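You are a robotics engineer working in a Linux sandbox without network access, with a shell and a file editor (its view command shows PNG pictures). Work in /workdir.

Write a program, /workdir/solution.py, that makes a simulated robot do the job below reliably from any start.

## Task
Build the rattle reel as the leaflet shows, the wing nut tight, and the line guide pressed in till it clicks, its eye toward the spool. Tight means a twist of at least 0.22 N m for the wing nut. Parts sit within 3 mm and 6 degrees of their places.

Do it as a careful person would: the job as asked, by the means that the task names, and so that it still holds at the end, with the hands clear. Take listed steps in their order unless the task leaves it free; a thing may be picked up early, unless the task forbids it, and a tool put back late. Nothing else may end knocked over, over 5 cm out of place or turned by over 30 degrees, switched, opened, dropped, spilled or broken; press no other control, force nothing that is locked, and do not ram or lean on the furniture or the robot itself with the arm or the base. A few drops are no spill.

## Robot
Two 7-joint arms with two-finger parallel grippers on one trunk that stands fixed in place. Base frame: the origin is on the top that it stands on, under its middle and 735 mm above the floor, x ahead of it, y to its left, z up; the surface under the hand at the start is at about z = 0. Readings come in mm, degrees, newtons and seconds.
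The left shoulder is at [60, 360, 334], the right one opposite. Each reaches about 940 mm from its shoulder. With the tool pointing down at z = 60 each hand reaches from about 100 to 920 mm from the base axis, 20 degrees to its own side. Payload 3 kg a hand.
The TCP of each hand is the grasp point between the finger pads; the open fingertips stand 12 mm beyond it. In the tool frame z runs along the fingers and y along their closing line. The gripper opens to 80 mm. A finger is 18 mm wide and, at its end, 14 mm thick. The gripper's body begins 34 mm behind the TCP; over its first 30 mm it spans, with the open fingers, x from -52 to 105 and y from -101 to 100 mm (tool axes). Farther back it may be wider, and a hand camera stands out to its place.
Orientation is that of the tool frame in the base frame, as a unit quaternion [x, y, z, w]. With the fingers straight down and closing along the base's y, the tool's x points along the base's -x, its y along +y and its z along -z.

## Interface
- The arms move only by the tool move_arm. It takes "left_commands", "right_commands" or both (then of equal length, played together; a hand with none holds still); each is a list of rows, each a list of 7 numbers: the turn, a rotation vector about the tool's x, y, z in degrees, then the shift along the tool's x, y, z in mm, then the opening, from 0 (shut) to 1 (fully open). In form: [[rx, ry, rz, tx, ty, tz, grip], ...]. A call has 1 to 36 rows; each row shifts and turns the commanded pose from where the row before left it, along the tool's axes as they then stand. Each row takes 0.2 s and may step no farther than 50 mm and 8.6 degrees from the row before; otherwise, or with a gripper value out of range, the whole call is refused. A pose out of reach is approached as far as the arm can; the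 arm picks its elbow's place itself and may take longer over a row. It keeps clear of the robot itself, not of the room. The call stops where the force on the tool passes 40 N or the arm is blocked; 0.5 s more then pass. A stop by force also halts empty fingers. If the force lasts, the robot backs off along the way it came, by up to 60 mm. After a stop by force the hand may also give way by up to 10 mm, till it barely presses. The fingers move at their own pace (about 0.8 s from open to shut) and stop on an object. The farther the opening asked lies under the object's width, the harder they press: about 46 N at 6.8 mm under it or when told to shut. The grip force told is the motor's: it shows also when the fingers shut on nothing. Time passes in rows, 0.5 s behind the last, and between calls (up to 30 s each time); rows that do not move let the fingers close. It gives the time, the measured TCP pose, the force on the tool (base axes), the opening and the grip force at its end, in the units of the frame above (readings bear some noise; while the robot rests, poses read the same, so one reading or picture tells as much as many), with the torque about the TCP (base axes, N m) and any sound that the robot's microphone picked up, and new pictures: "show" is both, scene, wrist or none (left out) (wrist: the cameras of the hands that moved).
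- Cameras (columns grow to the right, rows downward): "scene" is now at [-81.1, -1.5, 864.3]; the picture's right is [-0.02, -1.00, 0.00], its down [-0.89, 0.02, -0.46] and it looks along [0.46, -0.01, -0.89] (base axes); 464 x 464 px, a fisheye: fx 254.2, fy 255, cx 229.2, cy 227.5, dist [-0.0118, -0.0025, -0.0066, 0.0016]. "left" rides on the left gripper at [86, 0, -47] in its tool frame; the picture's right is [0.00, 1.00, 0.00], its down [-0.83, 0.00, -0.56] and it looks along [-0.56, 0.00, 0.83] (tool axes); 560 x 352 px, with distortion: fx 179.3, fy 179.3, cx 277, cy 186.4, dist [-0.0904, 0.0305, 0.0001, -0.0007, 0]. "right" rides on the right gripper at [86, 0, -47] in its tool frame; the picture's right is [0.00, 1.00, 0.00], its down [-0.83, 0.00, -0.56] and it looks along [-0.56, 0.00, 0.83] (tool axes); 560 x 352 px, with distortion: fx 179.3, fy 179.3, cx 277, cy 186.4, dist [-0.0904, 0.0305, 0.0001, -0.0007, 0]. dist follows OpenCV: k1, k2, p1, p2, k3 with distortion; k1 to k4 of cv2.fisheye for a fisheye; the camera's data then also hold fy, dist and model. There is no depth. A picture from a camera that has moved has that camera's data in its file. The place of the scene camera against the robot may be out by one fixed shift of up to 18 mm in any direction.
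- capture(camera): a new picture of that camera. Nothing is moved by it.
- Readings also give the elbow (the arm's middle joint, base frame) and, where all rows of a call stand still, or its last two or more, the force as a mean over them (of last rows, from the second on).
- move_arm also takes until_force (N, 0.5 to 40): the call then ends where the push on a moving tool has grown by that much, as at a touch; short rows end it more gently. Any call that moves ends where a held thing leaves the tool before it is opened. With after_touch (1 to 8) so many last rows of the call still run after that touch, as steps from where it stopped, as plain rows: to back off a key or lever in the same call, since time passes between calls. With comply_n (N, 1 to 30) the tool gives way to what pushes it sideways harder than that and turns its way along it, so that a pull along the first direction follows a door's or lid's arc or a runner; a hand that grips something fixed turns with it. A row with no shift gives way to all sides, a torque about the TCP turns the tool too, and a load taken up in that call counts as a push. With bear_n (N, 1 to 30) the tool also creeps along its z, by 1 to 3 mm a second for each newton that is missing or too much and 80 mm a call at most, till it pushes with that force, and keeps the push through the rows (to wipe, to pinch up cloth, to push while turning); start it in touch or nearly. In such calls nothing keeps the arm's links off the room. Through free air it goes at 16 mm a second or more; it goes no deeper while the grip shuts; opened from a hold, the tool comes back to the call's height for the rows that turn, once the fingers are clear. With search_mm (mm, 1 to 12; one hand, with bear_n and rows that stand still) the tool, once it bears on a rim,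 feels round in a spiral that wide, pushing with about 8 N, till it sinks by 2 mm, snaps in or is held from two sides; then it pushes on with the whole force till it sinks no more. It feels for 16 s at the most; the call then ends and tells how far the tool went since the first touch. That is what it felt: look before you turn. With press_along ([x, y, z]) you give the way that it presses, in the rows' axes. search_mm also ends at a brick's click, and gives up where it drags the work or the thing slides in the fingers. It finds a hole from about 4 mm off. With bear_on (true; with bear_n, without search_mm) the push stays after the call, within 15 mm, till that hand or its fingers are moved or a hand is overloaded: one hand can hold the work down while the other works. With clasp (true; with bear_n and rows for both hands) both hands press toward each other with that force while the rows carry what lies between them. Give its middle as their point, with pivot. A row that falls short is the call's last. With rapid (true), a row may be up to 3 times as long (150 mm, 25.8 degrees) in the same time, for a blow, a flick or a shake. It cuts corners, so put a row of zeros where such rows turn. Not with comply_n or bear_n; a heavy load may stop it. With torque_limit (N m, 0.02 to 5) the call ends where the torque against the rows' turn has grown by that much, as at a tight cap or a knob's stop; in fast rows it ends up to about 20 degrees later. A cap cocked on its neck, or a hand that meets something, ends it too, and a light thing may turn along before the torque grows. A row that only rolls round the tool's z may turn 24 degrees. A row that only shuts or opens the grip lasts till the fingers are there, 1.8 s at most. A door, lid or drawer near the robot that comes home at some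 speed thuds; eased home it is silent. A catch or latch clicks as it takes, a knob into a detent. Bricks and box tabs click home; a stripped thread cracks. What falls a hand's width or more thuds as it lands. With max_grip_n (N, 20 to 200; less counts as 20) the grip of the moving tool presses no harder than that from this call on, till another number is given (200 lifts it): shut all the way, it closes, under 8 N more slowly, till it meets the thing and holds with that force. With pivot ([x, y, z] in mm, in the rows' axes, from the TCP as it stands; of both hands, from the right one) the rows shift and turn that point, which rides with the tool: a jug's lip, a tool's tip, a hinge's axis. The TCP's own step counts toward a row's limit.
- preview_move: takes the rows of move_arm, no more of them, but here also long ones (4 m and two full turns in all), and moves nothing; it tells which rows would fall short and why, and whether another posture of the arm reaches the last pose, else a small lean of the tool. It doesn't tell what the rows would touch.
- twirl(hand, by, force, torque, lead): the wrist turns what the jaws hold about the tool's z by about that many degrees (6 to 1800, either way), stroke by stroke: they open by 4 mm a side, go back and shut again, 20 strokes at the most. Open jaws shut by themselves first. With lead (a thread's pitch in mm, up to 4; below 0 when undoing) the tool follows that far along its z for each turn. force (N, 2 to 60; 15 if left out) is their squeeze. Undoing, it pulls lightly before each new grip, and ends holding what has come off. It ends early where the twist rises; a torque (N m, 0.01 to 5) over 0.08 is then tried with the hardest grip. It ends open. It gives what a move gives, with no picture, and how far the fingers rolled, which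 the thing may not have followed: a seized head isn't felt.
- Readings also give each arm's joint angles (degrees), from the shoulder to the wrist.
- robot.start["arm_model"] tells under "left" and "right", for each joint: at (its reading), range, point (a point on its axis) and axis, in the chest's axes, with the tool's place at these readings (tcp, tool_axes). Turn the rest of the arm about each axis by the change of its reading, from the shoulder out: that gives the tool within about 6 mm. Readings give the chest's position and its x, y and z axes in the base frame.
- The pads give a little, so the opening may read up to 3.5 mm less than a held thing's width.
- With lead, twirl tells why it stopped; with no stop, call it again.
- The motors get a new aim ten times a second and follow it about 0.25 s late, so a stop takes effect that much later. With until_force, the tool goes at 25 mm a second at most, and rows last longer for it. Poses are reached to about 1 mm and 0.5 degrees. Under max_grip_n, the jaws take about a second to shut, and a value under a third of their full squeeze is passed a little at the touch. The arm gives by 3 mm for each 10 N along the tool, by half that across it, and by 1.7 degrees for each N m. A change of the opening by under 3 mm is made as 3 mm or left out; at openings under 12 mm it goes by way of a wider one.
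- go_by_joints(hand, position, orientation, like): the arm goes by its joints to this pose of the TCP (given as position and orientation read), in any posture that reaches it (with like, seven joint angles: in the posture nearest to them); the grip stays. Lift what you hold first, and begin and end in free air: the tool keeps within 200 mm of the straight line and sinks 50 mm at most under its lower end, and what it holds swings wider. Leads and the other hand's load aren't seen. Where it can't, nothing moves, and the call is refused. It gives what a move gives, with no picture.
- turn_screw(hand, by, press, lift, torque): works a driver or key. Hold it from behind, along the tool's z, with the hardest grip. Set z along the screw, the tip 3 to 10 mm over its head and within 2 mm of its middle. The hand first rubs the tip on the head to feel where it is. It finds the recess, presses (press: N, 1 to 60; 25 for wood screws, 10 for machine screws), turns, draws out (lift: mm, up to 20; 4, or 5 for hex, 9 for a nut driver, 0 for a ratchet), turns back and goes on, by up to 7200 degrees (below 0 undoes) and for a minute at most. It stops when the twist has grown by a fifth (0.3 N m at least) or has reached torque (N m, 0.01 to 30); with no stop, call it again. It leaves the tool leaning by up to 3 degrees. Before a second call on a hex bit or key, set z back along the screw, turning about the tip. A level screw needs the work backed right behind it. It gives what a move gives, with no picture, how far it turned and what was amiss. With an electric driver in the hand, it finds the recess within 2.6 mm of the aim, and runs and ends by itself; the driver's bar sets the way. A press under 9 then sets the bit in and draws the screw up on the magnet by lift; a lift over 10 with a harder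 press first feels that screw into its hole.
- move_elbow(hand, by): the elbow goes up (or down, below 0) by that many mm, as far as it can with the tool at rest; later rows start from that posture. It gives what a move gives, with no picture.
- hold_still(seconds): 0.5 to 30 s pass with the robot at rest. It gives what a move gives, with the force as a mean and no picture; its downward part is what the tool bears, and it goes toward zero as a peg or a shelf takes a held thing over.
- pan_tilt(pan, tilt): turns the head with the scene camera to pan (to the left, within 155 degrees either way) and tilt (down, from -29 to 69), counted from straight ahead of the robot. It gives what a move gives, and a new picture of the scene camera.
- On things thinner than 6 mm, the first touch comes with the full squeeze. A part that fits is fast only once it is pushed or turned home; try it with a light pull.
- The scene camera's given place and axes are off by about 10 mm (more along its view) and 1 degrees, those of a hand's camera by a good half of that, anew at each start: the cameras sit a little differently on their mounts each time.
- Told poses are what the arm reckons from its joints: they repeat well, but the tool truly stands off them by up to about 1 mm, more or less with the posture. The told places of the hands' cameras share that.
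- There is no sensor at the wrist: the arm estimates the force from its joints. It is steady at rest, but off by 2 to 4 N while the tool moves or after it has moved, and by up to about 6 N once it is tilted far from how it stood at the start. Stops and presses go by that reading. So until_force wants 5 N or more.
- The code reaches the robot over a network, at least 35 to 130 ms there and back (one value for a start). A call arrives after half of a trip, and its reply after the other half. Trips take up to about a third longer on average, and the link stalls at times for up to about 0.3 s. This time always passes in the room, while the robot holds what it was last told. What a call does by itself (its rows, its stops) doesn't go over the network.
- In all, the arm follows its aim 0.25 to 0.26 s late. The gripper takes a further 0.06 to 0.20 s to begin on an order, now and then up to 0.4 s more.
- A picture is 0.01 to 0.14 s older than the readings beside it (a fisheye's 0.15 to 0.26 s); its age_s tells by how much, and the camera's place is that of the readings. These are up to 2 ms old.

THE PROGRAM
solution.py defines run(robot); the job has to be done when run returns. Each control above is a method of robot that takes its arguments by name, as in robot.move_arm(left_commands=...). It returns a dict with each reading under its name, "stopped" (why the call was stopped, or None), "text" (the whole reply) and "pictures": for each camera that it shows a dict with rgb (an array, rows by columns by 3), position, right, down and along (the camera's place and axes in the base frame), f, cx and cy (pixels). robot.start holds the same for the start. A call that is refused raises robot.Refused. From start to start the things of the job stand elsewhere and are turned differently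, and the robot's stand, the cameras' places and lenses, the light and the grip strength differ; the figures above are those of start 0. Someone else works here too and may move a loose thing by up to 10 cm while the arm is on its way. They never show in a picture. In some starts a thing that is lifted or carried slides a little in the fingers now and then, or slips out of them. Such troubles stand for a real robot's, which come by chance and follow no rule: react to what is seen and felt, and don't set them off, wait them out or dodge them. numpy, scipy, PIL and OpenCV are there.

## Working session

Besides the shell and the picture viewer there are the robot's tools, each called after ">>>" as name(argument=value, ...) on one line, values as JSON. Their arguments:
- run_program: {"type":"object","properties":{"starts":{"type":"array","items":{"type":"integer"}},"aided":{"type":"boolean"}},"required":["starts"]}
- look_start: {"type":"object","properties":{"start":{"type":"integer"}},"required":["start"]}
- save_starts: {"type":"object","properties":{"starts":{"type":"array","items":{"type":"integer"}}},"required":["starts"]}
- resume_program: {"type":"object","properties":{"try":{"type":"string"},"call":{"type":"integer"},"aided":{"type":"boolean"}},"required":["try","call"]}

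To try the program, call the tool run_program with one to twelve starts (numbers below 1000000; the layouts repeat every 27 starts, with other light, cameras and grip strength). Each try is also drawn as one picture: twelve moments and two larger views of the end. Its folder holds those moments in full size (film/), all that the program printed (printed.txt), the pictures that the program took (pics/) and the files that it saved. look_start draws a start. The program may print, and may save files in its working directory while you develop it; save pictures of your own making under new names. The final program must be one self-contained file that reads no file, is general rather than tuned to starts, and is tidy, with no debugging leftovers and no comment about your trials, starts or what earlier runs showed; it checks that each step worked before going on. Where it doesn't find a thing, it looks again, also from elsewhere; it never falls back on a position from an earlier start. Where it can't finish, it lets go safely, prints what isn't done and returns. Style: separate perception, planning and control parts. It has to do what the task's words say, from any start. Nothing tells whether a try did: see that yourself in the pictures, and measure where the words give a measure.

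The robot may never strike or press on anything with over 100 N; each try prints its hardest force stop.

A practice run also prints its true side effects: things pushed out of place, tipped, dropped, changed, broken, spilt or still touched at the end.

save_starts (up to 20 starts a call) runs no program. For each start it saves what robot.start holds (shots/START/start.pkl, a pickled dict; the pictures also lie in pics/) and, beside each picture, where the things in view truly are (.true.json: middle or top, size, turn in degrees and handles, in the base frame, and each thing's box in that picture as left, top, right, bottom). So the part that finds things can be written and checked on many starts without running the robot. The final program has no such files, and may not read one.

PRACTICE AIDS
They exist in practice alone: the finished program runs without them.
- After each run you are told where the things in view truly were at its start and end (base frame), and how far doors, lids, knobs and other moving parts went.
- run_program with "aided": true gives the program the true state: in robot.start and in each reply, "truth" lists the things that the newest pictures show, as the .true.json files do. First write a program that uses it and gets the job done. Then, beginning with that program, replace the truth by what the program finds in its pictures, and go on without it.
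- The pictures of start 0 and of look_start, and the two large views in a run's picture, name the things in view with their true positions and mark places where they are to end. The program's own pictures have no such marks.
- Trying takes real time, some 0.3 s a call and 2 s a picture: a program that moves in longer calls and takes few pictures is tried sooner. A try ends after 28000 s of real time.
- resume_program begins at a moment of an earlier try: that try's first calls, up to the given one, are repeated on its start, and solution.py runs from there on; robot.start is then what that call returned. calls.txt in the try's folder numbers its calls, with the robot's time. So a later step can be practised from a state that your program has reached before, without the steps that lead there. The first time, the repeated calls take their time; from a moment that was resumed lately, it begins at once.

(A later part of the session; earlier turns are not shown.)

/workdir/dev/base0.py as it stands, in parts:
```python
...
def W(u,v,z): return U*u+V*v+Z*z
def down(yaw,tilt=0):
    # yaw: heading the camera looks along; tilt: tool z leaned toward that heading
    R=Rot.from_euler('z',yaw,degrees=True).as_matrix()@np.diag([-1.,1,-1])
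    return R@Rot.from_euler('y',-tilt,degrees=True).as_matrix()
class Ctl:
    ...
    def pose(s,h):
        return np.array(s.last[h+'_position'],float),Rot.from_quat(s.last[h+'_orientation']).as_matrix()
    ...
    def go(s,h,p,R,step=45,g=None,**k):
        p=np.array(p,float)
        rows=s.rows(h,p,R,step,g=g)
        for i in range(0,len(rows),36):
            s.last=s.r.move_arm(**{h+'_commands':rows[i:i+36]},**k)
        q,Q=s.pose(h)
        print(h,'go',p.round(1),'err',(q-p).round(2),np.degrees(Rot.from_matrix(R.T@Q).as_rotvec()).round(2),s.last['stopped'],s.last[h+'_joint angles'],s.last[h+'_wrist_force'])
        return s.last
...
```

View /tmp/a.png

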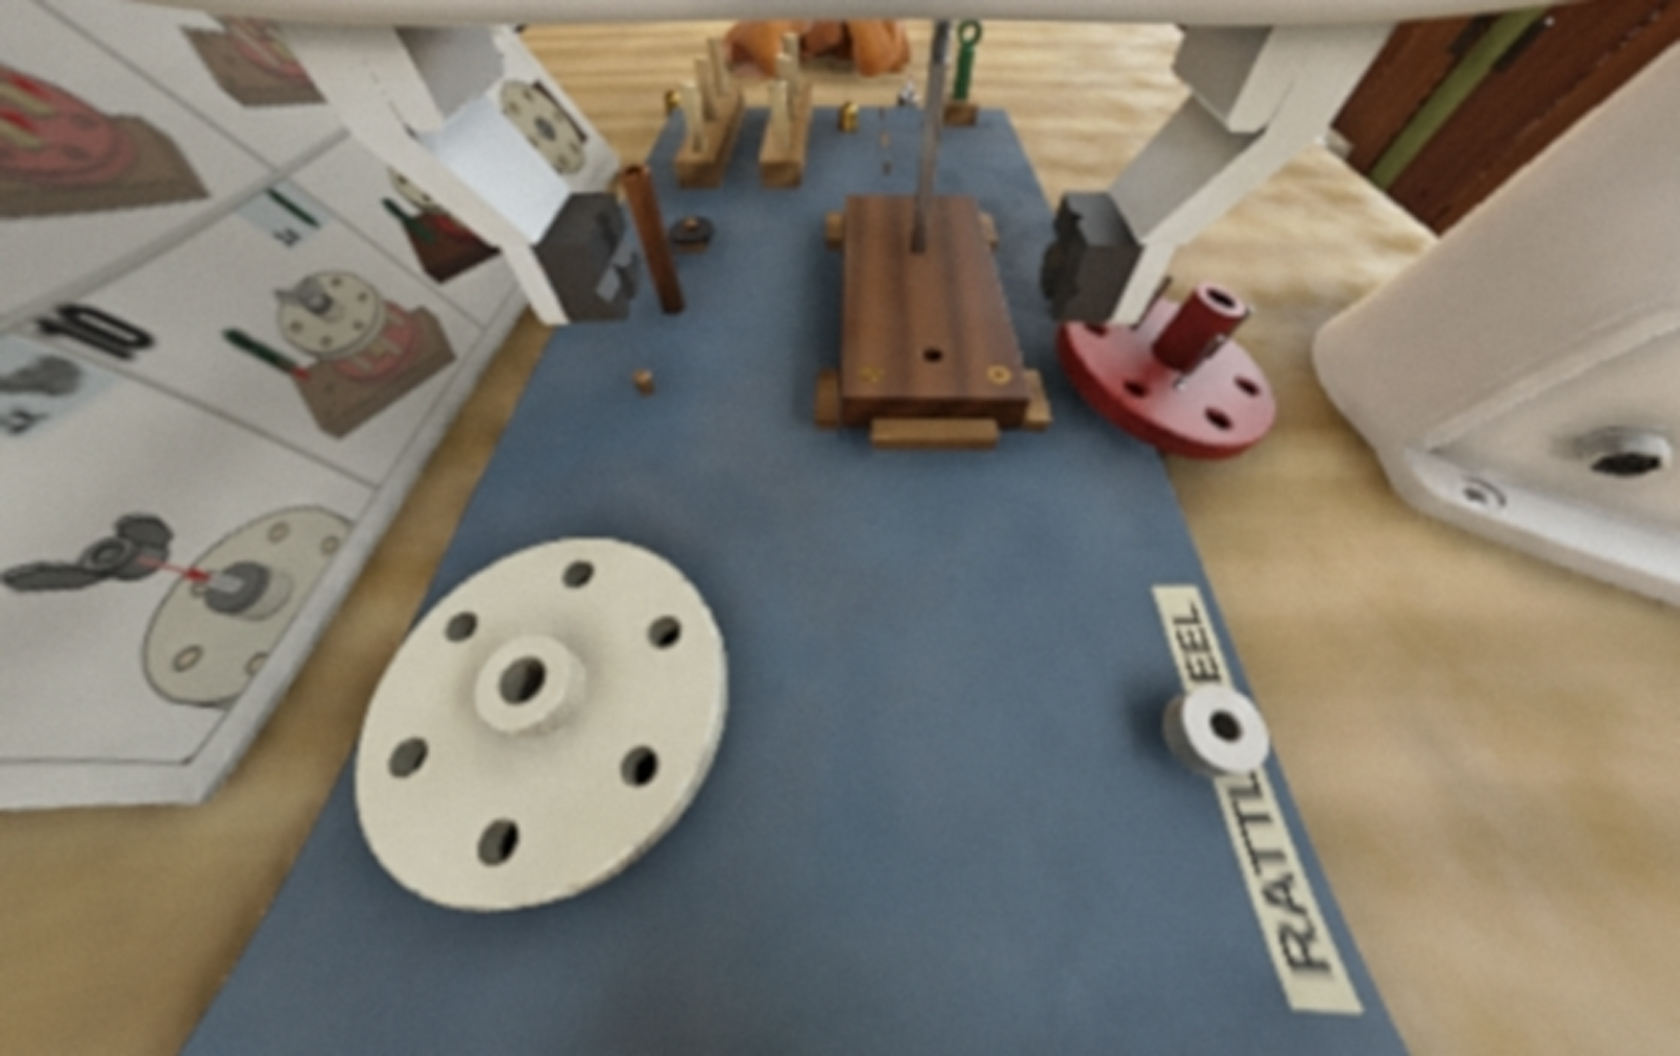

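View /tmp/b.png

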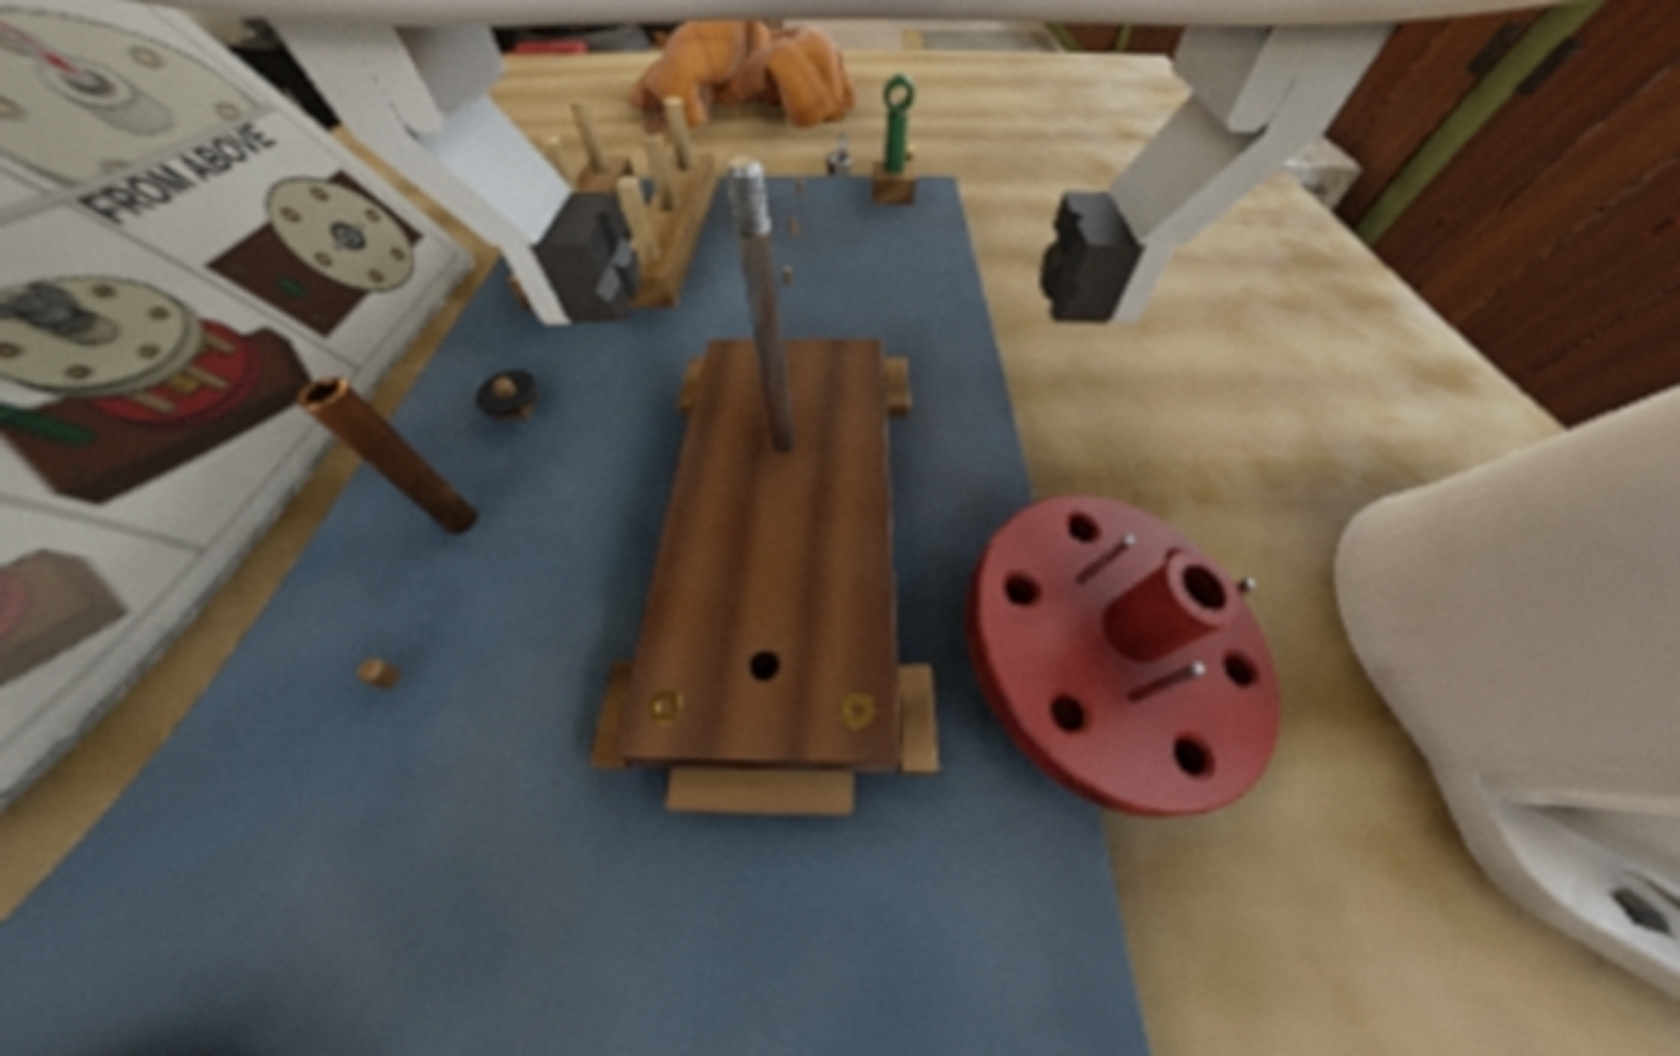

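```bash
cd /workdir; cat dev/base0.py > solution.py; cat >> solution.py <<'E'
def run(robot):
    c=Ctl(robot)
    L=[]
    def snap(h,tag):
        c.last=robot.hold_still(seconds=0.5)
        p=c.snap(h); L.append(dict(tag=tag,h=h,pic=p,pose=c.pose(h),q=c.last[h+'_joint angles'],w=c.last[h+'_width'],truth=c.last.get('truth')))
    def show(t): print(t,c.last['time'],c.last['left_position'],c.last['left_orientation'],c.last['left_wrist_force'])
    p,R=c.pose('left')
    c.go('left',p+[0,0,80],R)
    c.go('left',W(300,100,340),down(-45))
    c.go('left',W(300,60,180),down(-45)); show('a')
    for i in range(2): c.last=robot.hold_still(seconds=0.5); show('hold')
    for i in range(2): c.last=robot.move_arm(left_commands=[[0,0,0,0,0,0,1]]); show('zero')
    for d in [0.3,0.3,0.3,0.3,-0.3,-0.3,-0.3,-0.3,1,1,-1,-1,3,-3]:
        c.last=robot.move_arm(left_commands=[[0,0,0,0,d,0,1]]); show('y%.1f'%d)
    for d in [0.3,0.3,0.3,0.3,-0.3,-0.3,-0.3,-0.3,1,1,-1,-1,3,-3]:
        c.last=robot.move_arm(left_commands=[[0,0,0,0,0,d,1]]); show('z%.1f'%d)
    for d in [0.3,0.3,0.3,-0.3,-0.3,-0.3]:
        c.last=robot.move_arm(left_commands=[[d,0,0,0,0,0,1]]); show('rx%.1f'%d)
    print(c.last['text'])
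    for yaw,tilt,u,v,z in [(-45,0,330,60,170),(0,0,330,60,170),(40,0,330,60,170),(-90,0,330,60,170),(-135,0,330,60,170),(-180,0,330,60,170),(-225,0,330,60,170),(-135,-15,330,60,170),(-90,20,330,60,170),(-45,-25,400,60,200),(-45,-25,280,60,200),(-45,-25,200,120,170)]:
        c.go('left',W(u,v,z),down(yaw,tilt)); snap('left','cal')
    for g in [0.75,0.5,0.25,0]:
        c.last=robot.move_arm(left_commands=[[0,0,0,0,0,0,g]]); c.grip['left']=g; snap('left','finger')
    c.last=robot.move_arm(left_commands=[[0,0,0,0,0,0,1]]); c.grip['left']=1
    c.go('left',W(150,150,250),down(-45))
    p,R=c.pose('right')
    for yaw,tilt,u,v,z in [(0,0,600,0,200),(45,0,600,60,130),(90,0,600,60,130),(135,0,560,80,130),(135,0,450,63,200),(135,0,380,63,200),(135,0,380,63,160),(90,0,380,63,160),(45,0,380,63,160),(0,0,380,63,160),(-45,0,380,63,160),(45,0,280,63,160),(45,0,280,63,100)]:
        c.go('right',W(u,v,z),down(yaw,tilt)); snap('right','cal'); print(c.last['right_elbow'])
    c.snap('scene')
    pickle.dump(L,open('views.pkl','wb'))
E
```

```text
(no output)
```

>>> run_program(starts=[0], aided=true)

```text
start 0: the program ran to its end; ended at 122 s after 131 calls; force stops 0; side effects: none; picture: runs/005_start0/film.png
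truly, at the start (base frame, mm): spool bushing middle [377.0, -111.0, 47.0], turned -45.0 degrees; red spool half middle [176.0, -250.0, 31.0], turned -33.0 degrees; cream spool half middle [238.0, 26.0, 24.0], turned -45.0 degrees; reel bell middle [479.0, -337.0, 21.0], turned 136.0 degrees; reel bell middle [469.0, -466.0, 9.0], turned -80.0 degrees; reel bell middle [635.0, -277.0, 9.0], turned -77.0 degrees; spool rung middle [451.0, -249.0, 42.0], turned -45.0 degrees; spool rung middle [487.0, -284.0, 42.0], turned -45.0 degrees; spool rung middle [522.0, -320.0, 42.0], turned -45.0 degrees; spool rung middle [490.0, -210.0, 42.0], turned -45.0 degrees; spool rung middle [525.0, -245.0, 42.0], turned -45.0 degrees; spool rung middle [561.0, -281.0, 42.0], turned -45.0 degrees; drag washer middle [419.0, -153.0, 22.0], turned -45.0 degrees; wing nut middle [497.0, -428.0, 10.0], turned 123.0 degrees; line guide middle [430.0, -411.0, 49.0], turned -45.0 degrees; reel leaflet middle [503.0, 30.0, 133.0], turned -47.0 degrees
truly, at the end (base frame, mm): spool spacer middle [93.0, -107.0, 18.0], turned 54.0 degrees; spool bushing middle [377.0, -111.0, 47.0], turned -45.0 degrees; red spool half middle [176.0, -250.0, 31.0], turned -33.0 degrees; cream spool half middle [238.0, 26.0, 24.0], turned -45.0 degrees; reel bell middle [479.0, -337.0, 21.0], turned 136.0 degrees; reel bell middle [469.0, -466.0, 9.0], turned -80.0 degrees; spool rung middle [451.0, -249.0, 42.0], turned -45.0 degrees; spool rung middle [487.0, -284.0, 42.0], turned -45.0 degrees; spool rung middle [522.0, -320.0, 42.0], turned -45.0 degrees; spool rung middle [490.0, -210.0, 42.0], turned -45.0 degrees; spool rung middle [525.0, -245.0, 42.0], turned -45.0 degrees; spool rung middle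 [561.0, -281.0, 42.0], turned -45.0 degrees; drag washer middle [419.0, -153.0, 22.0], turned -45.0 degrees; reel bracket middle [288.0, -199.0, 70.0], turned -45.0 degrees; reel parts board middle [320.0, -168.0, 18.0], turned -45.0 degrees; reel leaflet middle [503.0, 30.0, 133.0], turned -47.0 degrees
23.4] [0.6, 1.1, 1.4]
left go [226.3 -56.6 170. ] err [-0.87  0.27  0.1 ] [-0.13  0.05  0.01] None [45.1, 10.8, 20.4, 129.2, 5.4, 64.4, 17.6] [-0.9, 1.7, 3.3]
left go [212.1   0.  250. ] err [ 0.57 -0.1  -0.2 ] [ 0.41  0.08 -0.23] None [49.2, -21.6, 18.2, 153.5, 9.6, 47.4, 14.9] [-1.4, 1.5, 0.1]
right go [ 424.3 -424.3  200. ] err [ 0.04  0.16 -0.8 ] [0.11 0.11 0.  ] None [-20.2, -18.0, 11.2, 160.0, 5.4, 37.9, -13.9] [2.1, -1.2, -0.6]
[45.0, -338.0, 659.8]
right go [ 466.7 -381.8  130. ] err [0.51 0.44 0.  ] [-0.26  0.02 -0.03] None [-13.7, 0.0, 10.7, 154.8, 0.3, 25.4, -48.3] [1.3, -2.4, -0.4]
[142.2, -364.0, 650.1]
right go [ 466.7 -381.8  130. ] err [ 0.41 -0.86  0.2 ] [ 0.32  0.16 -0.32] None [-13.4, -0.1, 10.2, 155.2, -0.4, 24.6, -93.1] [2.0, -1.8, -0.6]
[142.2, -364.0, 650.1]
right go [ 452.5 -339.4  130. ] err [-0.85  0.71 -0.5 ] [ 0.21 -0.09 -0.44] None [-8.9, -2.1, 12.3, 157.8, 1.6, 24.2, -133.5] [-0.3, -3.2, -1.3]
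[131.0, -354.0, 653.2]
right go [ 362.7 -273.7  200. ] err [0.25 0.15 0.  ] [-0.17  0.19  0.18] None [0.6, -30.1, 18.7, 169.1, 14.0, 40.6, -128.7] [1.1, -1.0, 0.0]
[-31.2, -334.9, 647.0]
right go [ 313.2 -224.2  200. ] err [0.55 0.05 0.3 ] [-0.12  0.3   0.03] None [10.3, -37.7, 23.4, 173.3, 20.0, 43.9, -120.4] [1.8, -2.0, 0.1]
[-76.9, -352.0, 631.0]
right go [ 313.2 -224.2  160. ] err [-0.75  0.65  0.1 ] [-0.26 -0.02  0.13] None [-3.6, -32.8, 43.5, 173.8, 37.5, 37.6, -131.3] [1.9, -0.6, 0.7]
[-57.0, -296.1, 632.0]
right go [ 313.2 -224.2  160. ] err [ 0.75 -0.15 -0.1 ] [-0.08 -0.24 -0.16] None [-10.3, -36.0, 51.4, 172.9, 45.0, 40.8, -92.1] [0.3, -0.5, -0.8]
[-70.0, -271.0, 620.0]
right go [ 313.2 -224.2  160. ] err [ 0.05 -1.05 -0.1 ] [ 0.04 -0.11  0.33] None [-16.6, -41.5, 59.7, 172.1, 52.9, 45.8, -51.9] [1.1, -1.8, -1.4]
[-90.1, -241.0, 599.1]
right go [ 313.2 -224.2  160. ] err [0.15 0.45 0.3 ] [ 0.23 -0.23  0.34] None [-21.6, -47.7, 66.2, 171.1, 59.2, 51.6, -10.7] [2.4, -1.7, 0.9]
[-108.1, -211.9, 572.2]
right go [ 313.2 -224.2  160. ] err [-0.35 -0.25 -0.2 ] [-0.02  0.26  0.03] None [-25.3, -53.9, 70.3, 170.5, 64.5, 57.7, 30.2] [0.0, 0.3, 0.3]
[-122.9, -188.2, 543.0]
right go [ 242.5 -153.4  160. ] err [ 43.66 -44.16   0.6 ] [-2.700e-01  2.000e-02  5.567e+01] None [-13.5, -51.3, 66.4, 172.4, 61.5, 54.8, 5.6] [0.2, -1.4, -1.1]
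[-142.1, -233.9, 556.9]
right go [ 242.5 -153.4  100. ] err [ 43.76 -44.16  60.5 ] [-2.700e-01  2.000e-02  5.578e+01] None [-13.5, -51.3, 66.4, 172.4, 61.5, 54.8, 5.7] [0.2, -1.3, -0.8]
[-142.1, -233.9, 556.9]
```

```bash
cd /workdir; D=$(ls -d runs/* | tail -1); echo $D; ls $D; cat $D/printed.txt | cut -c1-220
```

```text
runs/005_start0
calls.txt
film
film.png
pics
printed.txt
solution.py
views.pkl
left go [485.  -12.4 336.9] err [0.6 0.2 0.8] [ 0.11 -0.11  0.  ] None [37.5, 2.7, 3.7, 114.3, -0.2, 62.9, 41.3] [0.7, 1.6, 0.8]
left go [ 282.8 -141.4  340. ] err [-1.24 -0.28 -0.2 ] [-0.21  0.09  0.03] None [49.0, -0.1, 17.2, 117.4, -0.1, 62.9, 21.2] [0.6, 3.0, 3.8]
left go [ 254.6 -169.7  180. ] err [-0.16  0.21 -0.1 ] [ 0.04  0.11 -0.08] None [51.7, 15.4, 18.4, 123.7, -7.0, 42.0, 29.8] [-0.8, 1.7, 3.5]
a 4.3 [254.4, -169.5, 179.9] [0.382, 0.924, 0.0, -0.001] [-0.8, 1.7, 3.5]
hold 5.4 [254.5, -169.4, 180.0] [0.382, 0.924, -0.001, -0.001] [-0.7, 1.6, 3.1]
hold 6.5 [254.5, -169.4, 180.0] [0.382, 0.924, -0.001, -0.001] [-0.8, 1.7, 3.2]
zero 7.3 [254.5, -169.4, 180.0] [0.382, 0.924, -0.001, -0.001] [-0.8, 1.7, 3.2]
zero 8.1 [254.5, -169.4, 180.0] [0.382, 0.924, -0.001, -0.001] [-0.8, 1.8, 3.2]
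y0.3 8.9 [254.5, -169.4, 180.0] [0.382, 0.924, -0.001, -0.001] [-0.8, 1.7, 3.2]
y0.3 9.8 [255.6, -169.5, 180.0] [0.382, 0.924, -0.001, -0.001] [-1.4, 1.3, 3.2]
y0.3 10.6 [255.5, -169.5, 179.9] [0.382, 0.924, -0.001, -0.001] [-1.4, 1.3, 3.2]
y0.3 11.4 [255.5, -169.5, 179.9] [0.382, 0.924, -0.001, -0.001] [-1.5, 1.3, 3.2]
y-0.3 12.2 [255.5, -169.5, 179.9] [0.382, 0.924, -0.001, -0.001] [-1.5, 1.3, 3.2]
y-0.3 13.0 [255.5, -169.5, 179.9] [0.382, 0.924, -0.001, -0.001] [-1.4, 1.3, 3.2]
y-0.3 13.8 [255.5, -169.5, 179.9] [0.382, 0.924, -0.001, -0.001] [-1.5, 1.3, 3.1]
y-0.3 14.6 [254.5, -169.3, 180.1] [0.382, 0.924, -0.001, -0.001] [-1.2, 1.5, 2.9]
y1.0 15.4 [255.5, -169.4, 179.9] [0.382, 0.924, -0.001, -0.001] [-1.8, 1.4, 2.8]
y1.0 16.2 [256.3, -168.4, 179.7] [0.382, 0.924, -0.001, -0.001] [-2.4, 1.0, 2.7]
y-1.0 17.0 [255.5, -169.5, 179.9] [0.382, 0.924, 0.0, -0.001] [-1.5, 1.8, 2.5]
y-1.0 17.8 [254.5, -170.5, 179.7] [0.382, 0.924, 0.0, -0.001] [-0.7, 2.1, 3.2]
y3.0 18.6 [256.8, -167.9, 179.7] [0.382, 0.924, -0.001, -0.001] [-1.0, 1.0, 3.0]
y-3.0 19.4 [255.0, -169.7, 179.5] [0.382, 0.924, 0.0, -0.001] [-0.2, 2.4, 2.9]
z0.3 20.2 [255.0, -169.6, 179.4] [0.382, 0.924, -0.001, -0.001] [-0.2, 2.5, 2.9]
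z0.3 21.0 [255.0, -169.7, 179.5] [0.382, 0.924, -0.001, -0.001] [-0.2, 2.4, 2.9]
z0.3 21.8 [255.0, -169.7, 179.4] [0.382, 0.924, -0.001, -0.001] [-0.2, 2.4, 2.9]
z0.3 22.6 [255.0, -169.6, 178.3] [0.382, 0.924, -0.001, -0.001] [-0.5, 1.8, 3.5]
z-0.3 23.4 [255.0, -169.9, 179.6] [0.382, 0.924, -0.001, -0.001] [-0.5, 1.8, 3.0]
z-0.3 24.2 [255.0, -169.9, 179.5] [0.382, 0.924, -0.001, -0.001] [-0.5, 1.8, 2.9]
z-0.3 25.1 [255.0, -169.9, 179.5] [0.382, 0.924, -0.001, -0.001] [-0.5, 1.8, 2.9]
z-0.3 25.9 [255.0, -169.9, 179.5] [0.382, 0.924, -0.001, -0.001] [-0.4, 1.8, 2.9]
z1.0 26.7 [255.0, -169.9, 179.5] [0.382, 0.924, -0.001, -0.001] [-0.3, 2.2, 2.9]
z1.0 27.5 [254.8, -169.8, 178.2] [0.382, 0.924, -0.001, -0.001] [0.2, 2.2, 3.4]
z-1.0 28.3 [255.0, -169.8, 179.5] [0.382, 0.924, -0.001, -0.001] [0.2, 2.1, 3.0]
z-1.0 29.1 [254.8, -169.6, 180.4] [0.382, 0.924, -0.001, -0.001] [-0.2, 1.6, 2.4]
z3.0 29.9 [254.9, -169.8, 177.2] [0.382, 0.924, -0.001, -0.001] [-0.4, 1.4, 3.0]
z-3.0 30.7 [254.8, -169.5, 179.9] [0.382, 0.924, -0.001, -0.001] [-1.0, 0.9, 1.6]
rx0.3 31.5 [254.8, -169.6, 179.8] [0.382, 0.924, -0.001, -0.001] [-0.9, 0.9, 1.6]
rx0.3 32.3 [254.9, -169.5, 179.7] [0.382, 0.924, -0.007, -0.004] [-0.8, 1.4, 2.1]
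rx0.3 33.1 [255.0, -169.4, 179.7] [0.382, 0.924, -0.007, -0.004] [-0.8, 1.4, 2.1]
rx-0.3 33.9 [255.0, -169.4, 179.7] [0.382, 0.924, -0.007, -0.004] [-0.8, 1.4, 2.2]
rx-0.3 34.7 [255.0, -169.4, 179.7] [0.382, 0.924, -0.007, -0.004] [-0.9, 1.4, 2.2]
rx-0.3 35.5 [255.0, -169.4, 179.7] [0.382, 0.924, -0.001, -0.001] [-0.7, 1.1, 2.0]
time: 35.5
left_position: [255.0, -169.4, 179.7]
left_orientation: [0.382, 0.924, -0.001, -0.001]
left_wrist_force: [-0.7, 1.1, 2.0]
left_wrist_torque: [-0.23, -0.05, -0.23]
left_width: 80.0
left_grasp_force: 0.1
left_joint angles: [51.6, 15.4, 18.4, 123.7, -7.0, 41.9, 29.7]
left_elbow: [139.1, 219.0, 618.1]
right_position: [375.0, -526.3, 342.1]
right_orientation: [0.0, 1.0, 0.0, 0.0]
right_wrist_force: [0.5, -0.7, -0.2]
right_wrist_torque: [0.08, 0.03, 0.03]
right_width: 80.0
right_grasp_force: 0.1
right_joint angles: [-28.1, -35.0, 0.3, 150.6, 0.2, 64.4, -28.0]
right_elbow: [-40.0, -305.9, 639.9]
left joints allow a turn about the tool's z of: [270.0, -90.0]
chest position: [-0.0, 0.1, 334.1]
chest axes: [[1.0, 0.0, 0.0], [0.0, 1.0, 0.0], [0.0, 0.0, 1.0]]
head pan, tilt: [-1.1, 62.5]
left go [ 275.8 -190.9  170. ] err [-0.27 -0.68  0.4 ] [ 0.09  0.21 -0.08] None [51.7, 20.5, 17.5, 117.7, -8.6, 43.1, 29.5] [-2.1, 2.6, 2.6]
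left go [ 275.8 -190.9  170. ] err [0.03 0.02 0.  ] [0.11 0.23 0.11] None [57.9, 19.8, 11.0, 118.0, -5.2, 42.6, 72.0] [-1.2, 1.1, 2.4]
left go [ 275.8 -190.9  170. ] err [ 0.03 -0.18  0.4 ] [ 0.04 -0.11 -0.24] None [65.6, 19.5, 3.2, 118.0, -1.8, 42.4, 110.1] [-1.4, 0.8, -0.7]
left go [ 275.8 -190.9  170. ] err [ 0.43 -0.08 -0.1 ] [-0.08  0.08  0.4 ] None [45.8, 21.3, 23.6, 117.6, -12.3, 43.5, -13.5] [-1.9, 0.5, 2.3]
left go [ 275.8 -190.9  170. ] err [-0.27 -0.18  0.2 ] [-0.09  0.21 -0.18] None [38.9, 22.6, 30.8, 117.6, -16.8, 44.0, -54.7] [-2.9, 1.5, 1.6]
left go [ 275.8 -190.9  170. ] err [-0.07  0.32  0.2 ] [0.   0.   0.11] None [32.6, 24.3, 37.4, 117.4, -20.8, 44.8, -97.5] [-1.0, 1.1, -0.3]
left go [ 275.8 -190.9  170. ] err [0.03 0.12 0.  ] [-0.09 -0.21  0.03] None [25.2, 27.4, 45.5, 116.8, -26.6, 46.6, -138.7] [0.0, 0.8, 1.2]
left go [ 275.8 -190.9  170. ] err [-0.27  0.32  0.  ] [-0.18 -0.04 -0.34] None [47.5, 24.9, 26.3, 111.3, -29.3, 56.9, -43.8] [-1.0, 1.1, 1.0]
left go [ 275.8 -190.9  170. ] err [ 0.33  0.32 -0.5 ] [ 0.08  0.04 -0.01] None [36.2, 18.4, 30.9, 131.3, -3.0, 14.6, -23.0] [-0.4, 2.2, 1.8]
left go [ 325.3 -240.4  200. ] err [-0.47  0.02  0.  ] [ 0.04 -0.14  0.05] None [52.3, 43.8, 16.9, 72.4, -2.6, 88.5, 22.6] [0.5, 3.2, 1.5]
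left go [ 240.4 -155.6  200. ] err [-0.02  0.06  1.  ] [-0.07 -0.1   0.03] None [49.2, 22.8, 20.3, 106.9, 2.4, 74.4, 23.4] [0.6, 1.1, 1.4]
left go [226.3 -56.6 170. ] err [-0.87  0.27  0.1 ] [-0.13  0.05  0.01] None [45.1, 10.8, 20.4, 129.2, 5.4, 64.4, 17.6] [-0.9, 1.7, 3.3]
left go [212.1   0.  250. ] err [ 0.57 -0.1  -0.2 ] [ 0.41  0.08 -0.23] None [49.2, -21.6, 18.2, 153.5, 9.6, 47.4, 14.9] [-1.4, 1.5, 0.1]
right go [ 424.3 -424.3  200. ] err [ 0.04  0.16 -0.8 ] [0.11 0.11 0.  ] None [-20.2, -18.0, 11.2, 160.0, 5.4, 37.9, -13.9] [2.1, -1.2, -0.6]
[45.0, -338.0, 659.8]
right go [ 466.7 -381.8  130. ] err [0.51 0.44 0.  ] [-0.26  0.02 -0.03] None [-13.7, 0.0, 10.7, 154.8, 0.3, 25.4, -48.3] [1.3, -2.4, -0.4]
[142.2, -364.0, 650.1]
right go [ 466.7 -381.8  130. ] err [ 0.41 -0.86  0.2 ] [ 0.32  0.16 -0.32] None [-13.4, -0.1, 10.2, 155.2, -0.4, 24.6, -93.1] [2.0, -1.8, -0.6]
[142.2, -364.0, 650.1]
right go [ 452.5 -339.4  130. ] err [-0.85  0.71 -0.5 ] [ 0.21 -0.09 -0.44] None [-8.9, -2.1, 12.3, 157.8, 1.6, 24.2, -133.5] [-0.3, -3.2, -1.3]
[131.0, -354.0, 653.2]
right go [ 362.7 -273.7  200. ] err [0.25 0.15 0.  ] [-0.17  0.19  0.18] None [0.6, -30.1, 18.7, 169.1, 14.0, 40.6, -128.7] [1.1, -1.0, 0.0]
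[-31.2, -334.9, 647.0]
right go [ 313.2 -224.2  200. ] err [0.55 0.05 0.3 ] [-0.12  0.3   0.03] None [10.3, -37.7, 23.4, 173.3, 20.0, 43.9, -120.4] [1.8, -2.0, 0.1]
[-76.9, -352.0, 631.0]
right go [ 313.2 -224.2  160. ] err [-0.75  0.65  0.1 ] [-0.26 -0.02  0.13] None [-3.6, -32.8, 43.5, 173.8, 37.5, 37.6, -131.3] [1.9, -0.6, 0.7]
[-57.0, -296.1, 632.0]
right go [ 313.2 -224.2  160. ] err [ 0.75 -0.15 -0.1 ] [-0.08 -0.24 -0.16] None [-10.3, -36.0, 51.4, 172.9, 45.0, 40.8, -92.1] [0.3, -0.5, -0.8]
[-70.0, -271.0, 620.0]
right go [ 313.2 -224.2  160. ] err [ 0.05 -1.05 -0.1 ] [ 0.04 -0.11  0.33] None [-16.6, -41.5, 59.7, 172.1, 52.9, 45.8, -51.9] [1.1, -1.8, -1.4]
[-90.1, -241.0, 599.1]
right go [ 313.2 -224.2  160. ] err [0.15 0.45 0.3 ] [ 0.23 -0.23  0.34] None [-21.6, -47.7, 66.2, 171.1, 59.2, 51.6, -10.7] [2.4, -1.7, 0.9]
[-108.1, -211.9, 572.2]
right go [ 313.2 -224.2  160. ] err [-0.35 -0.25 -0.2 ] [-0.02  0.26  0.03] None [-25.3, -53.9, 70.3, 170.5, 64.5, 57.7, 30.2] [0.0, 0.3, 0.3]
[-122.9, -188.2, 543.0]
right go [ 242.5 -153.4  160. ] err [ 43.66 -44.16   0.6 ] [-2.700e-01  2.000e-02  5.567e+01] None [-13.5, -51.3, 66.4, 172.4, 61.5, 54.8, 5.6] [0.2, -1.4, -1.1]
[-142.1, -233.9, 556.9]
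right go [ 242.5 -153.4  100. ] err [ 43.76 -44.16  60.5 ] [-2.700e-01  2.000e-02  5.578e+01] None [-13.5, -51.3, 66.4, 172.4, 61.5, 54.8, 5.7] [0.2, -1.3, -0.8]
[-142.1, -233.9, 556.9]
```

```bash
cd /workdir; cat > dev/lv.py <<'E'
import pickle,cv2,numpy as np,sys
def mont(ims,out,cols=3,sc=1.0,rot=True):
    ims=[cv2.resize(np.ascontiguousarray(i[::-1,::-1] if rot else i),None,fx=sc,fy=sc,interpolation=cv2.INTER_CUBIC) for i in ims]
    h=max(i.shape[0] for i in ims); w=max(i.shape[1] for i in ims)
    rows=(len(ims)+cols-1)//cols
    M=np.zeros((h*rows,w*cols,3),np.uint8)
    for k,i in enumerate(ims):
        cv2.putText(i,str(k),(3,14),0,0.5,(255,255,0),1)
        M[k//cols*h:k//cols*h+i.shape[0],k%cols*w:k%cols*w+i.shape[1]]=i
    cv2.imwrite(out,M[:,:,::-1])
E
cd dev; python3 -c "
from lv import *
L=pickle.load(open('../runs/005_start0/views.pkl','rb'))
print(len(L))
mont([L[i]['pic']['rgb'] for i in [3,4,5,6,9,10,13,15,16,17,18,19]],'/tmp/a.png')
for t in L[5]['truth']: print(t)
"|cut -c1-250 | grep -E "bracket|board|^[0-9]"
```

```text
29
```

View /tmp/a.png

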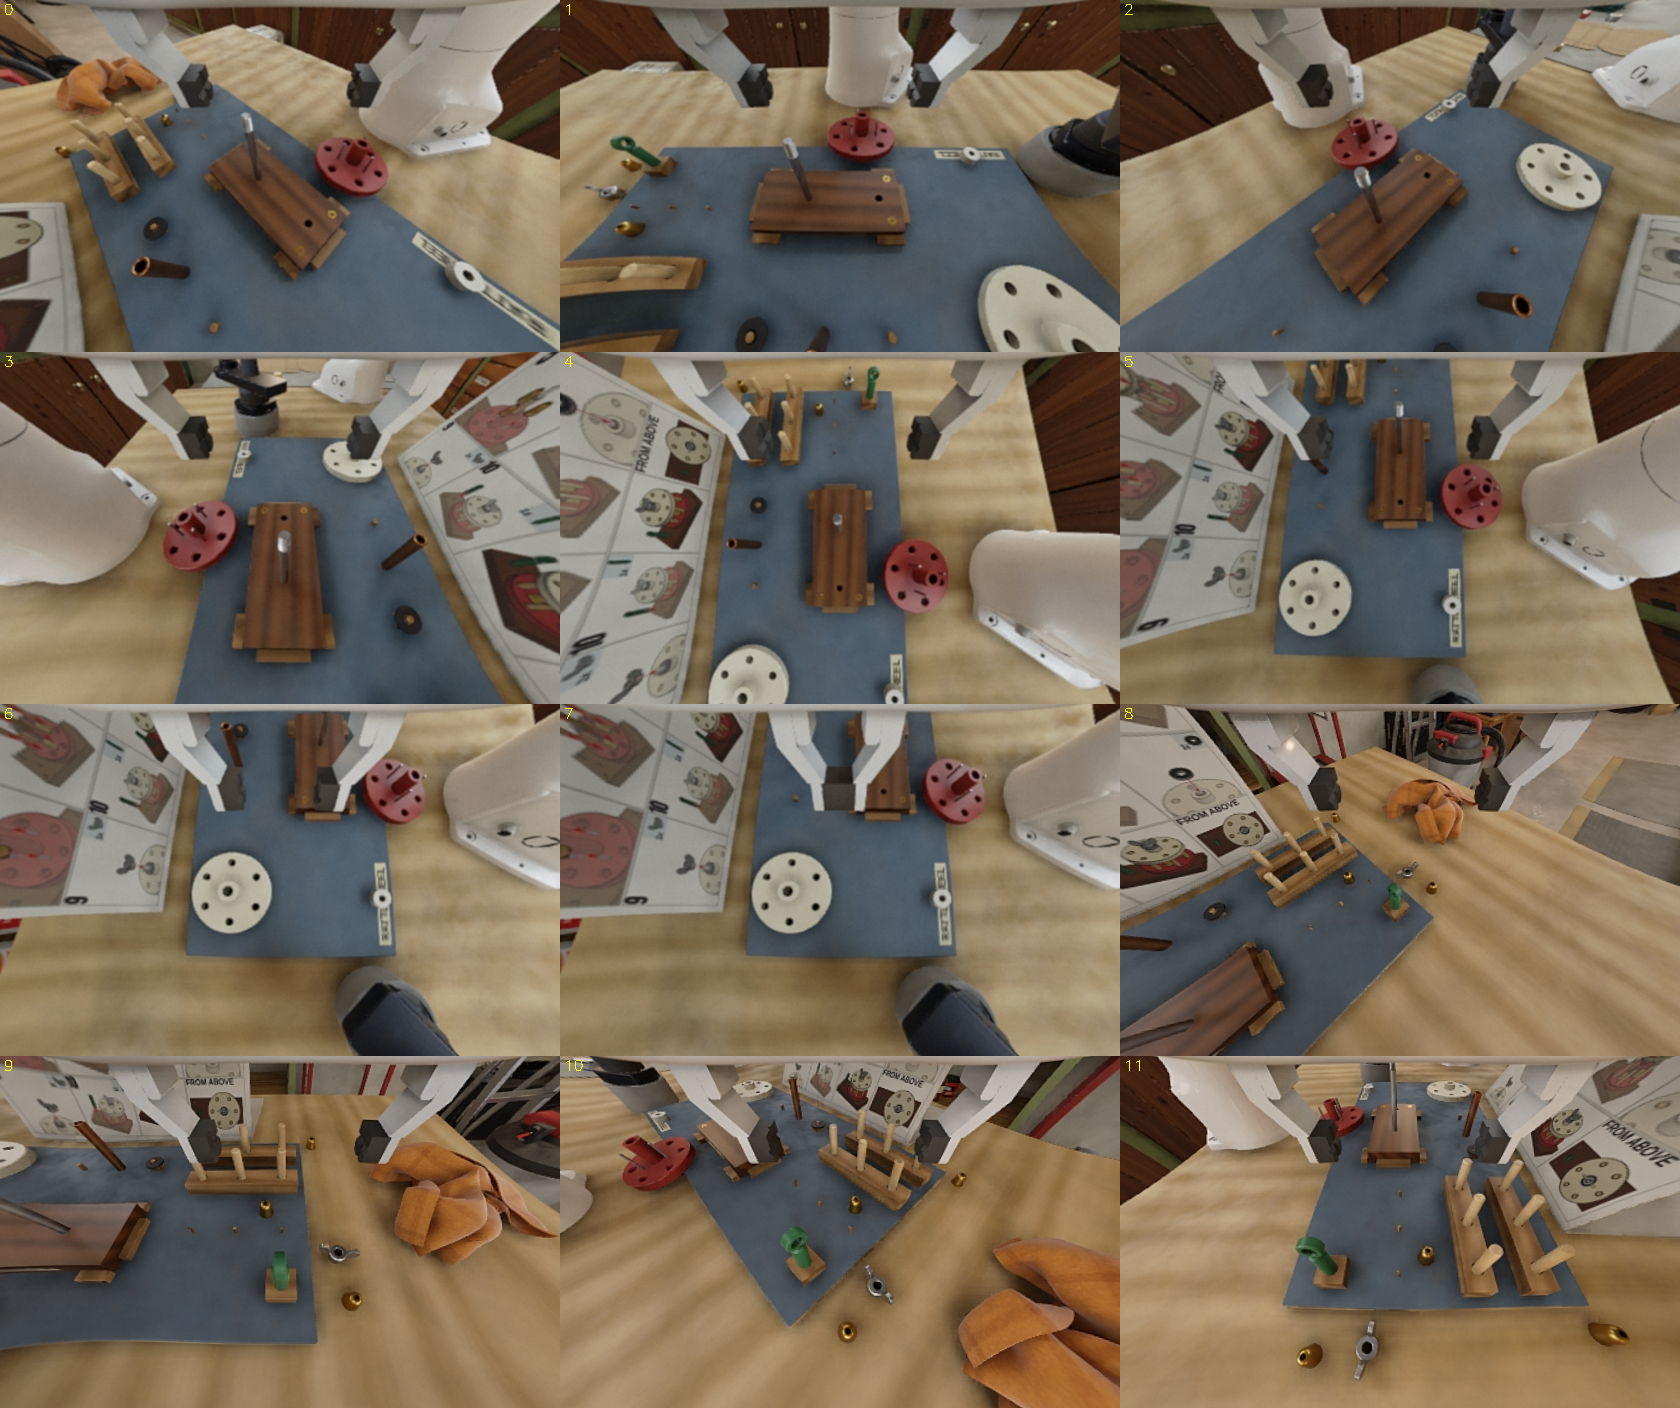

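```bash
cd /workdir/dev; python3 - <<'E'
from lv import *
from scipy.spatial.transform import Rotation as Rot
L=pickle.load(open('../runs/005_start0/views.pkl','rb'))
for h in ['left','right']:
    A=[];B=[]
    for v in L:
        if v['h']!=h: continue
        p,R=v['pose']; c=v['pic']; Rc=np.array([c['right'],c['down'],c['along']]).T
        A.append(Rc.T@(p-c['position'])); B.append(R.T@Rc)
    A=np.array(A);B=np.array(B); print(h,A.mean(0),A.std(0)); print(B.mean(0).round(4), np.degrees(np.arctan2(-B.mean(0)[0,2],B.mean(0)[2,2])), -B.mean(0)@A.mean(0))
ims=[]
for s in range(12):
    st=pickle.load(open(f'../shots/{s}/start.pkl','rb'))
    for h in ['left','right']:
        c=st['pictures'][h]; p=np.array(st[h+'_position']); R=Rot.from_quat(st[h+'_orientation']).as_matrix()
        Rc=np.array([c['right'],c['down'],c['along']]).T
        if s<6: print(s,h,(Rc.T@(p-c['position'])).round(1),(R.T@Rc)[:,2].round(3),c['f'],c['fy'],c['cx'],c['cy'],c['dist'],c['rgb'].shape)
        ims.append(c['rgb'][220:,120:440])
mont(ims[:16],'/tmp/a.png',4,1.25)
E
cd ..; cat dev/base0.py > solution.py; cat >> solution.py <<'E'
def run(robot):
    c=Ctl(robot)
    L=[]
    def snap(h,tag):
        p=c.snap(h); L.append(dict(tag=tag,h=h,pic=p,pose=c.pose(h),q=c.last[h+'_joint angles'],w=c.last[h+'_width'],other=c.pose('left' if h=='right' else 'right'),ow=c.last['left_width']))
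    def over(h,xy,z,yaw,back=0,tilt=0):
        R=down(yaw,tilt); d=np.array([np.cos(np.radians(yaw)),np.sin(np.radians(yaw)),0])
        c.go(h,np.array([xy[0],xy[1],z])+d*back,R)
    p,R=c.pose('left')
    c.go('left',p+[0,0,80],R)
    c.go('left',W(200,100,340),down(-45))
    for yaw in (-45,-135,-200):
        over('left',(238,26),100,yaw,50); over('left',(238,26),55,yaw,50); snap('left','cream'); over('left',(238,26),100,yaw,50)
    for yaw in (-45,0):
        over('left',(93,-107),100,yaw,50); over('left',(93,-107),35,yaw,50); snap('left','spacer'); over('left',(93,-107),100,yaw,50)
    for yaw in (0,45):
        over('left',(176,-250),170,yaw,50); over('left',(176,-250),120,yaw,40); snap('left','red'); over('left',(176,-250),170,yaw,50)
    for yaw in (-135,-180):
        over('left',(176,-250),170,yaw,-70); over('left',(176,-250),120,yaw,-60); snap('left','red'); over('left',(176,-250),170,yaw,-70)
    for yaw in (-135,-45):
        over('left',(313,-224),170,yaw,50); over('left',(313,-224),145,yaw,50); snap('left','axle'); over('left',(313,-224),170,yaw,50)
    over('left',(313,-224),170,-45,0);over('left',(313,-224),125,-45,0); snap('left','axle'); over('left',(313,-224),170,-45,0)
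    over('left',(377,-111),170,-45,50);over('left',(377,-111),100,-45,50); snap('left','bush');over('left',(377,-111),170,-45,0)
    over('left',(419,-153),170,-45,20);over('left',(419,-153),80,-45,20); snap('left','washer');over('left',(419,-153),170,-45,20)
    over('left',(243,-153),170,-225,50);over('left',(243,-153),100,-225,50); snap('left','hole');over('left',(243,-153),170,-225,50)
    c.go('left',W(200,100,250),down(-45))
    for nm,xy,z,yaws in [('bell',(469,-466),25,(-45,-135,135)),('nut',(497,-428),40,(135,45,-20)),('guide',(430,-411),100,(135,45)),('rung',(522,-320),90,(45,135))]:
        for yaw in yaws:
            if yaw==-135: yaw=-100
            if nm=='bell' and yaw==135: continue
            over('right',xy,150,yaw,0); over('right',xy,z+(0 if nm!='nut' else 30),yaw,40); snap('right',nm); over('right',xy,150,yaw,0)
    over('right',(430,-411),150,45,-20); over('right',(430,-411),65,45,-20); snap('right','guide'); over('right',(430,-411),150,45,-20)
    over('right',(430,-411),150,135,-20); over('right',(430,-411),65,135,-20); snap('right','guide'); over('right',(430,-411),150,135,-20)
    # look at the left gripper
    c.go('right',[480,-400,330],down(90,35))
    for yaw in (0,-90,-180):
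        c.go('left',[480,-180,280],down(yaw)); snap('right','gripper')
    c.last=robot.move_arm(left_commands=[[0,0,0,0,0,0,0.2]]); snap('right','gripper')
    pickle.dump(L,open('views.pkl','wb'))
E
```

```text
left [-0.21224938 43.95854812 87.98270438] [0.33136854 0.2131017  0.23204468]
[[-2.000e-04 -8.269e-01 -5.623e-01]
 [ 1.000e+00  4.000e-04 -9.000e-04]
 [ 1.000e-03 -5.623e-01  8.269e-01]] 34.216531749540366 [ 85.82619611   0.2753557  -48.03654774]
right [ 0.14763385 43.77945769 87.55839692] [0.50365468 0.36398592 0.31900566]
[[-3.000e-04 -8.273e-01 -5.619e-01]
 [ 1.000e+00 -5.000e-04  1.000e-04]
 [-4.000e-04 -5.619e-01  8.272e-01]] 34.18444267952452 [ 85.41296591  -0.13689428 -47.83380079]
0 left [-0.  43.5 87.4] [-0.561 -0.001  0.828] 179.3 179.3 277.0 186.4 [-0.0904  0.0305  0.0001 -0.0007  0.    ] (352, 560, 3)
0 right [-0.4 43.7 87.1] [-0.562 -0.002  0.827] 179.3 179.3 277.0 186.4 [-0.0904  0.0305  0.0001 -0.0007  0.    ] (352, 560, 3)
1 left [ 0.1 43.6 87.5] [-0.562  0.     0.827] 179.3 179.3 277.0 186.4 [-0.0904  0.0305  0.0001 -0.0007  0.    ] (352, 560, 3)
1 right [ 0.2 43.9 87.5] [-0.561  0.001  0.828] 179.3 179.3 277.0 186.4 [-0.0904  0.0305  0.0001 -0.0007  0.    ] (352, 560, 3)
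2 left [ 0.1 44.7 88.3] [-0.562 -0.001  0.827] 179.3 179.3 277.0 186.4 [-0.0904  0.0305  0.0001 -0.0007  0.    ] (352, 560, 3)
2 right [ 0.1 44.7 88.2] [-0.563  0.001  0.826] 179.3 179.3 277.0 186.4 [-0.0904  0.0305  0.0001 -0.0007  0.    ] (352, 560, 3)
3 left [ 0.2 44.2 87.8] [-0.562 -0.     0.827] 179.3 179.3 277.0 186.4 [-0.0904  0.0305  0.0001 -0.0007  0.    ] (352, 560, 3)
3 right [ 0.5 44.5 87.9] [-0.563  0.     0.827] 179.3 179.3 277.0 186.4 [-0.0904  0.0305  0.0001 -0.0007  0.    ] (352, 560, 3)
4 left [-0.7 43.7 87.7] [-0.562  0.001  0.827] 179.3 179.3 277.0 186.4 [-0.0904  0.0305  0.0001 -0.0007  0.    ] (352, 560, 3)
4 right [-0.7 43.6 87.6] [-0.562  0.001  0.827] 179.3 179.3 277.0 186.4 [-0.0904  0.0305  0.0001 -0.0007  0.    ] (352, 560, 3)
5 left [ 0.4 43.9 87.9] [-0.562  0.002  0.827] 179.3 179.3 277.0 186.4 [-0.0904  0.0305  0.0001 -0.0007  0.    ] (352, 560, 3)
5 right [ 0.7 43.9 87.9] [-0.562  0.002  0.827] 179.3 179.3 277.0 186.4 [-0.0904  0.0305  0.0001 -0.0007  0.    ] (352, 560, 3)
```

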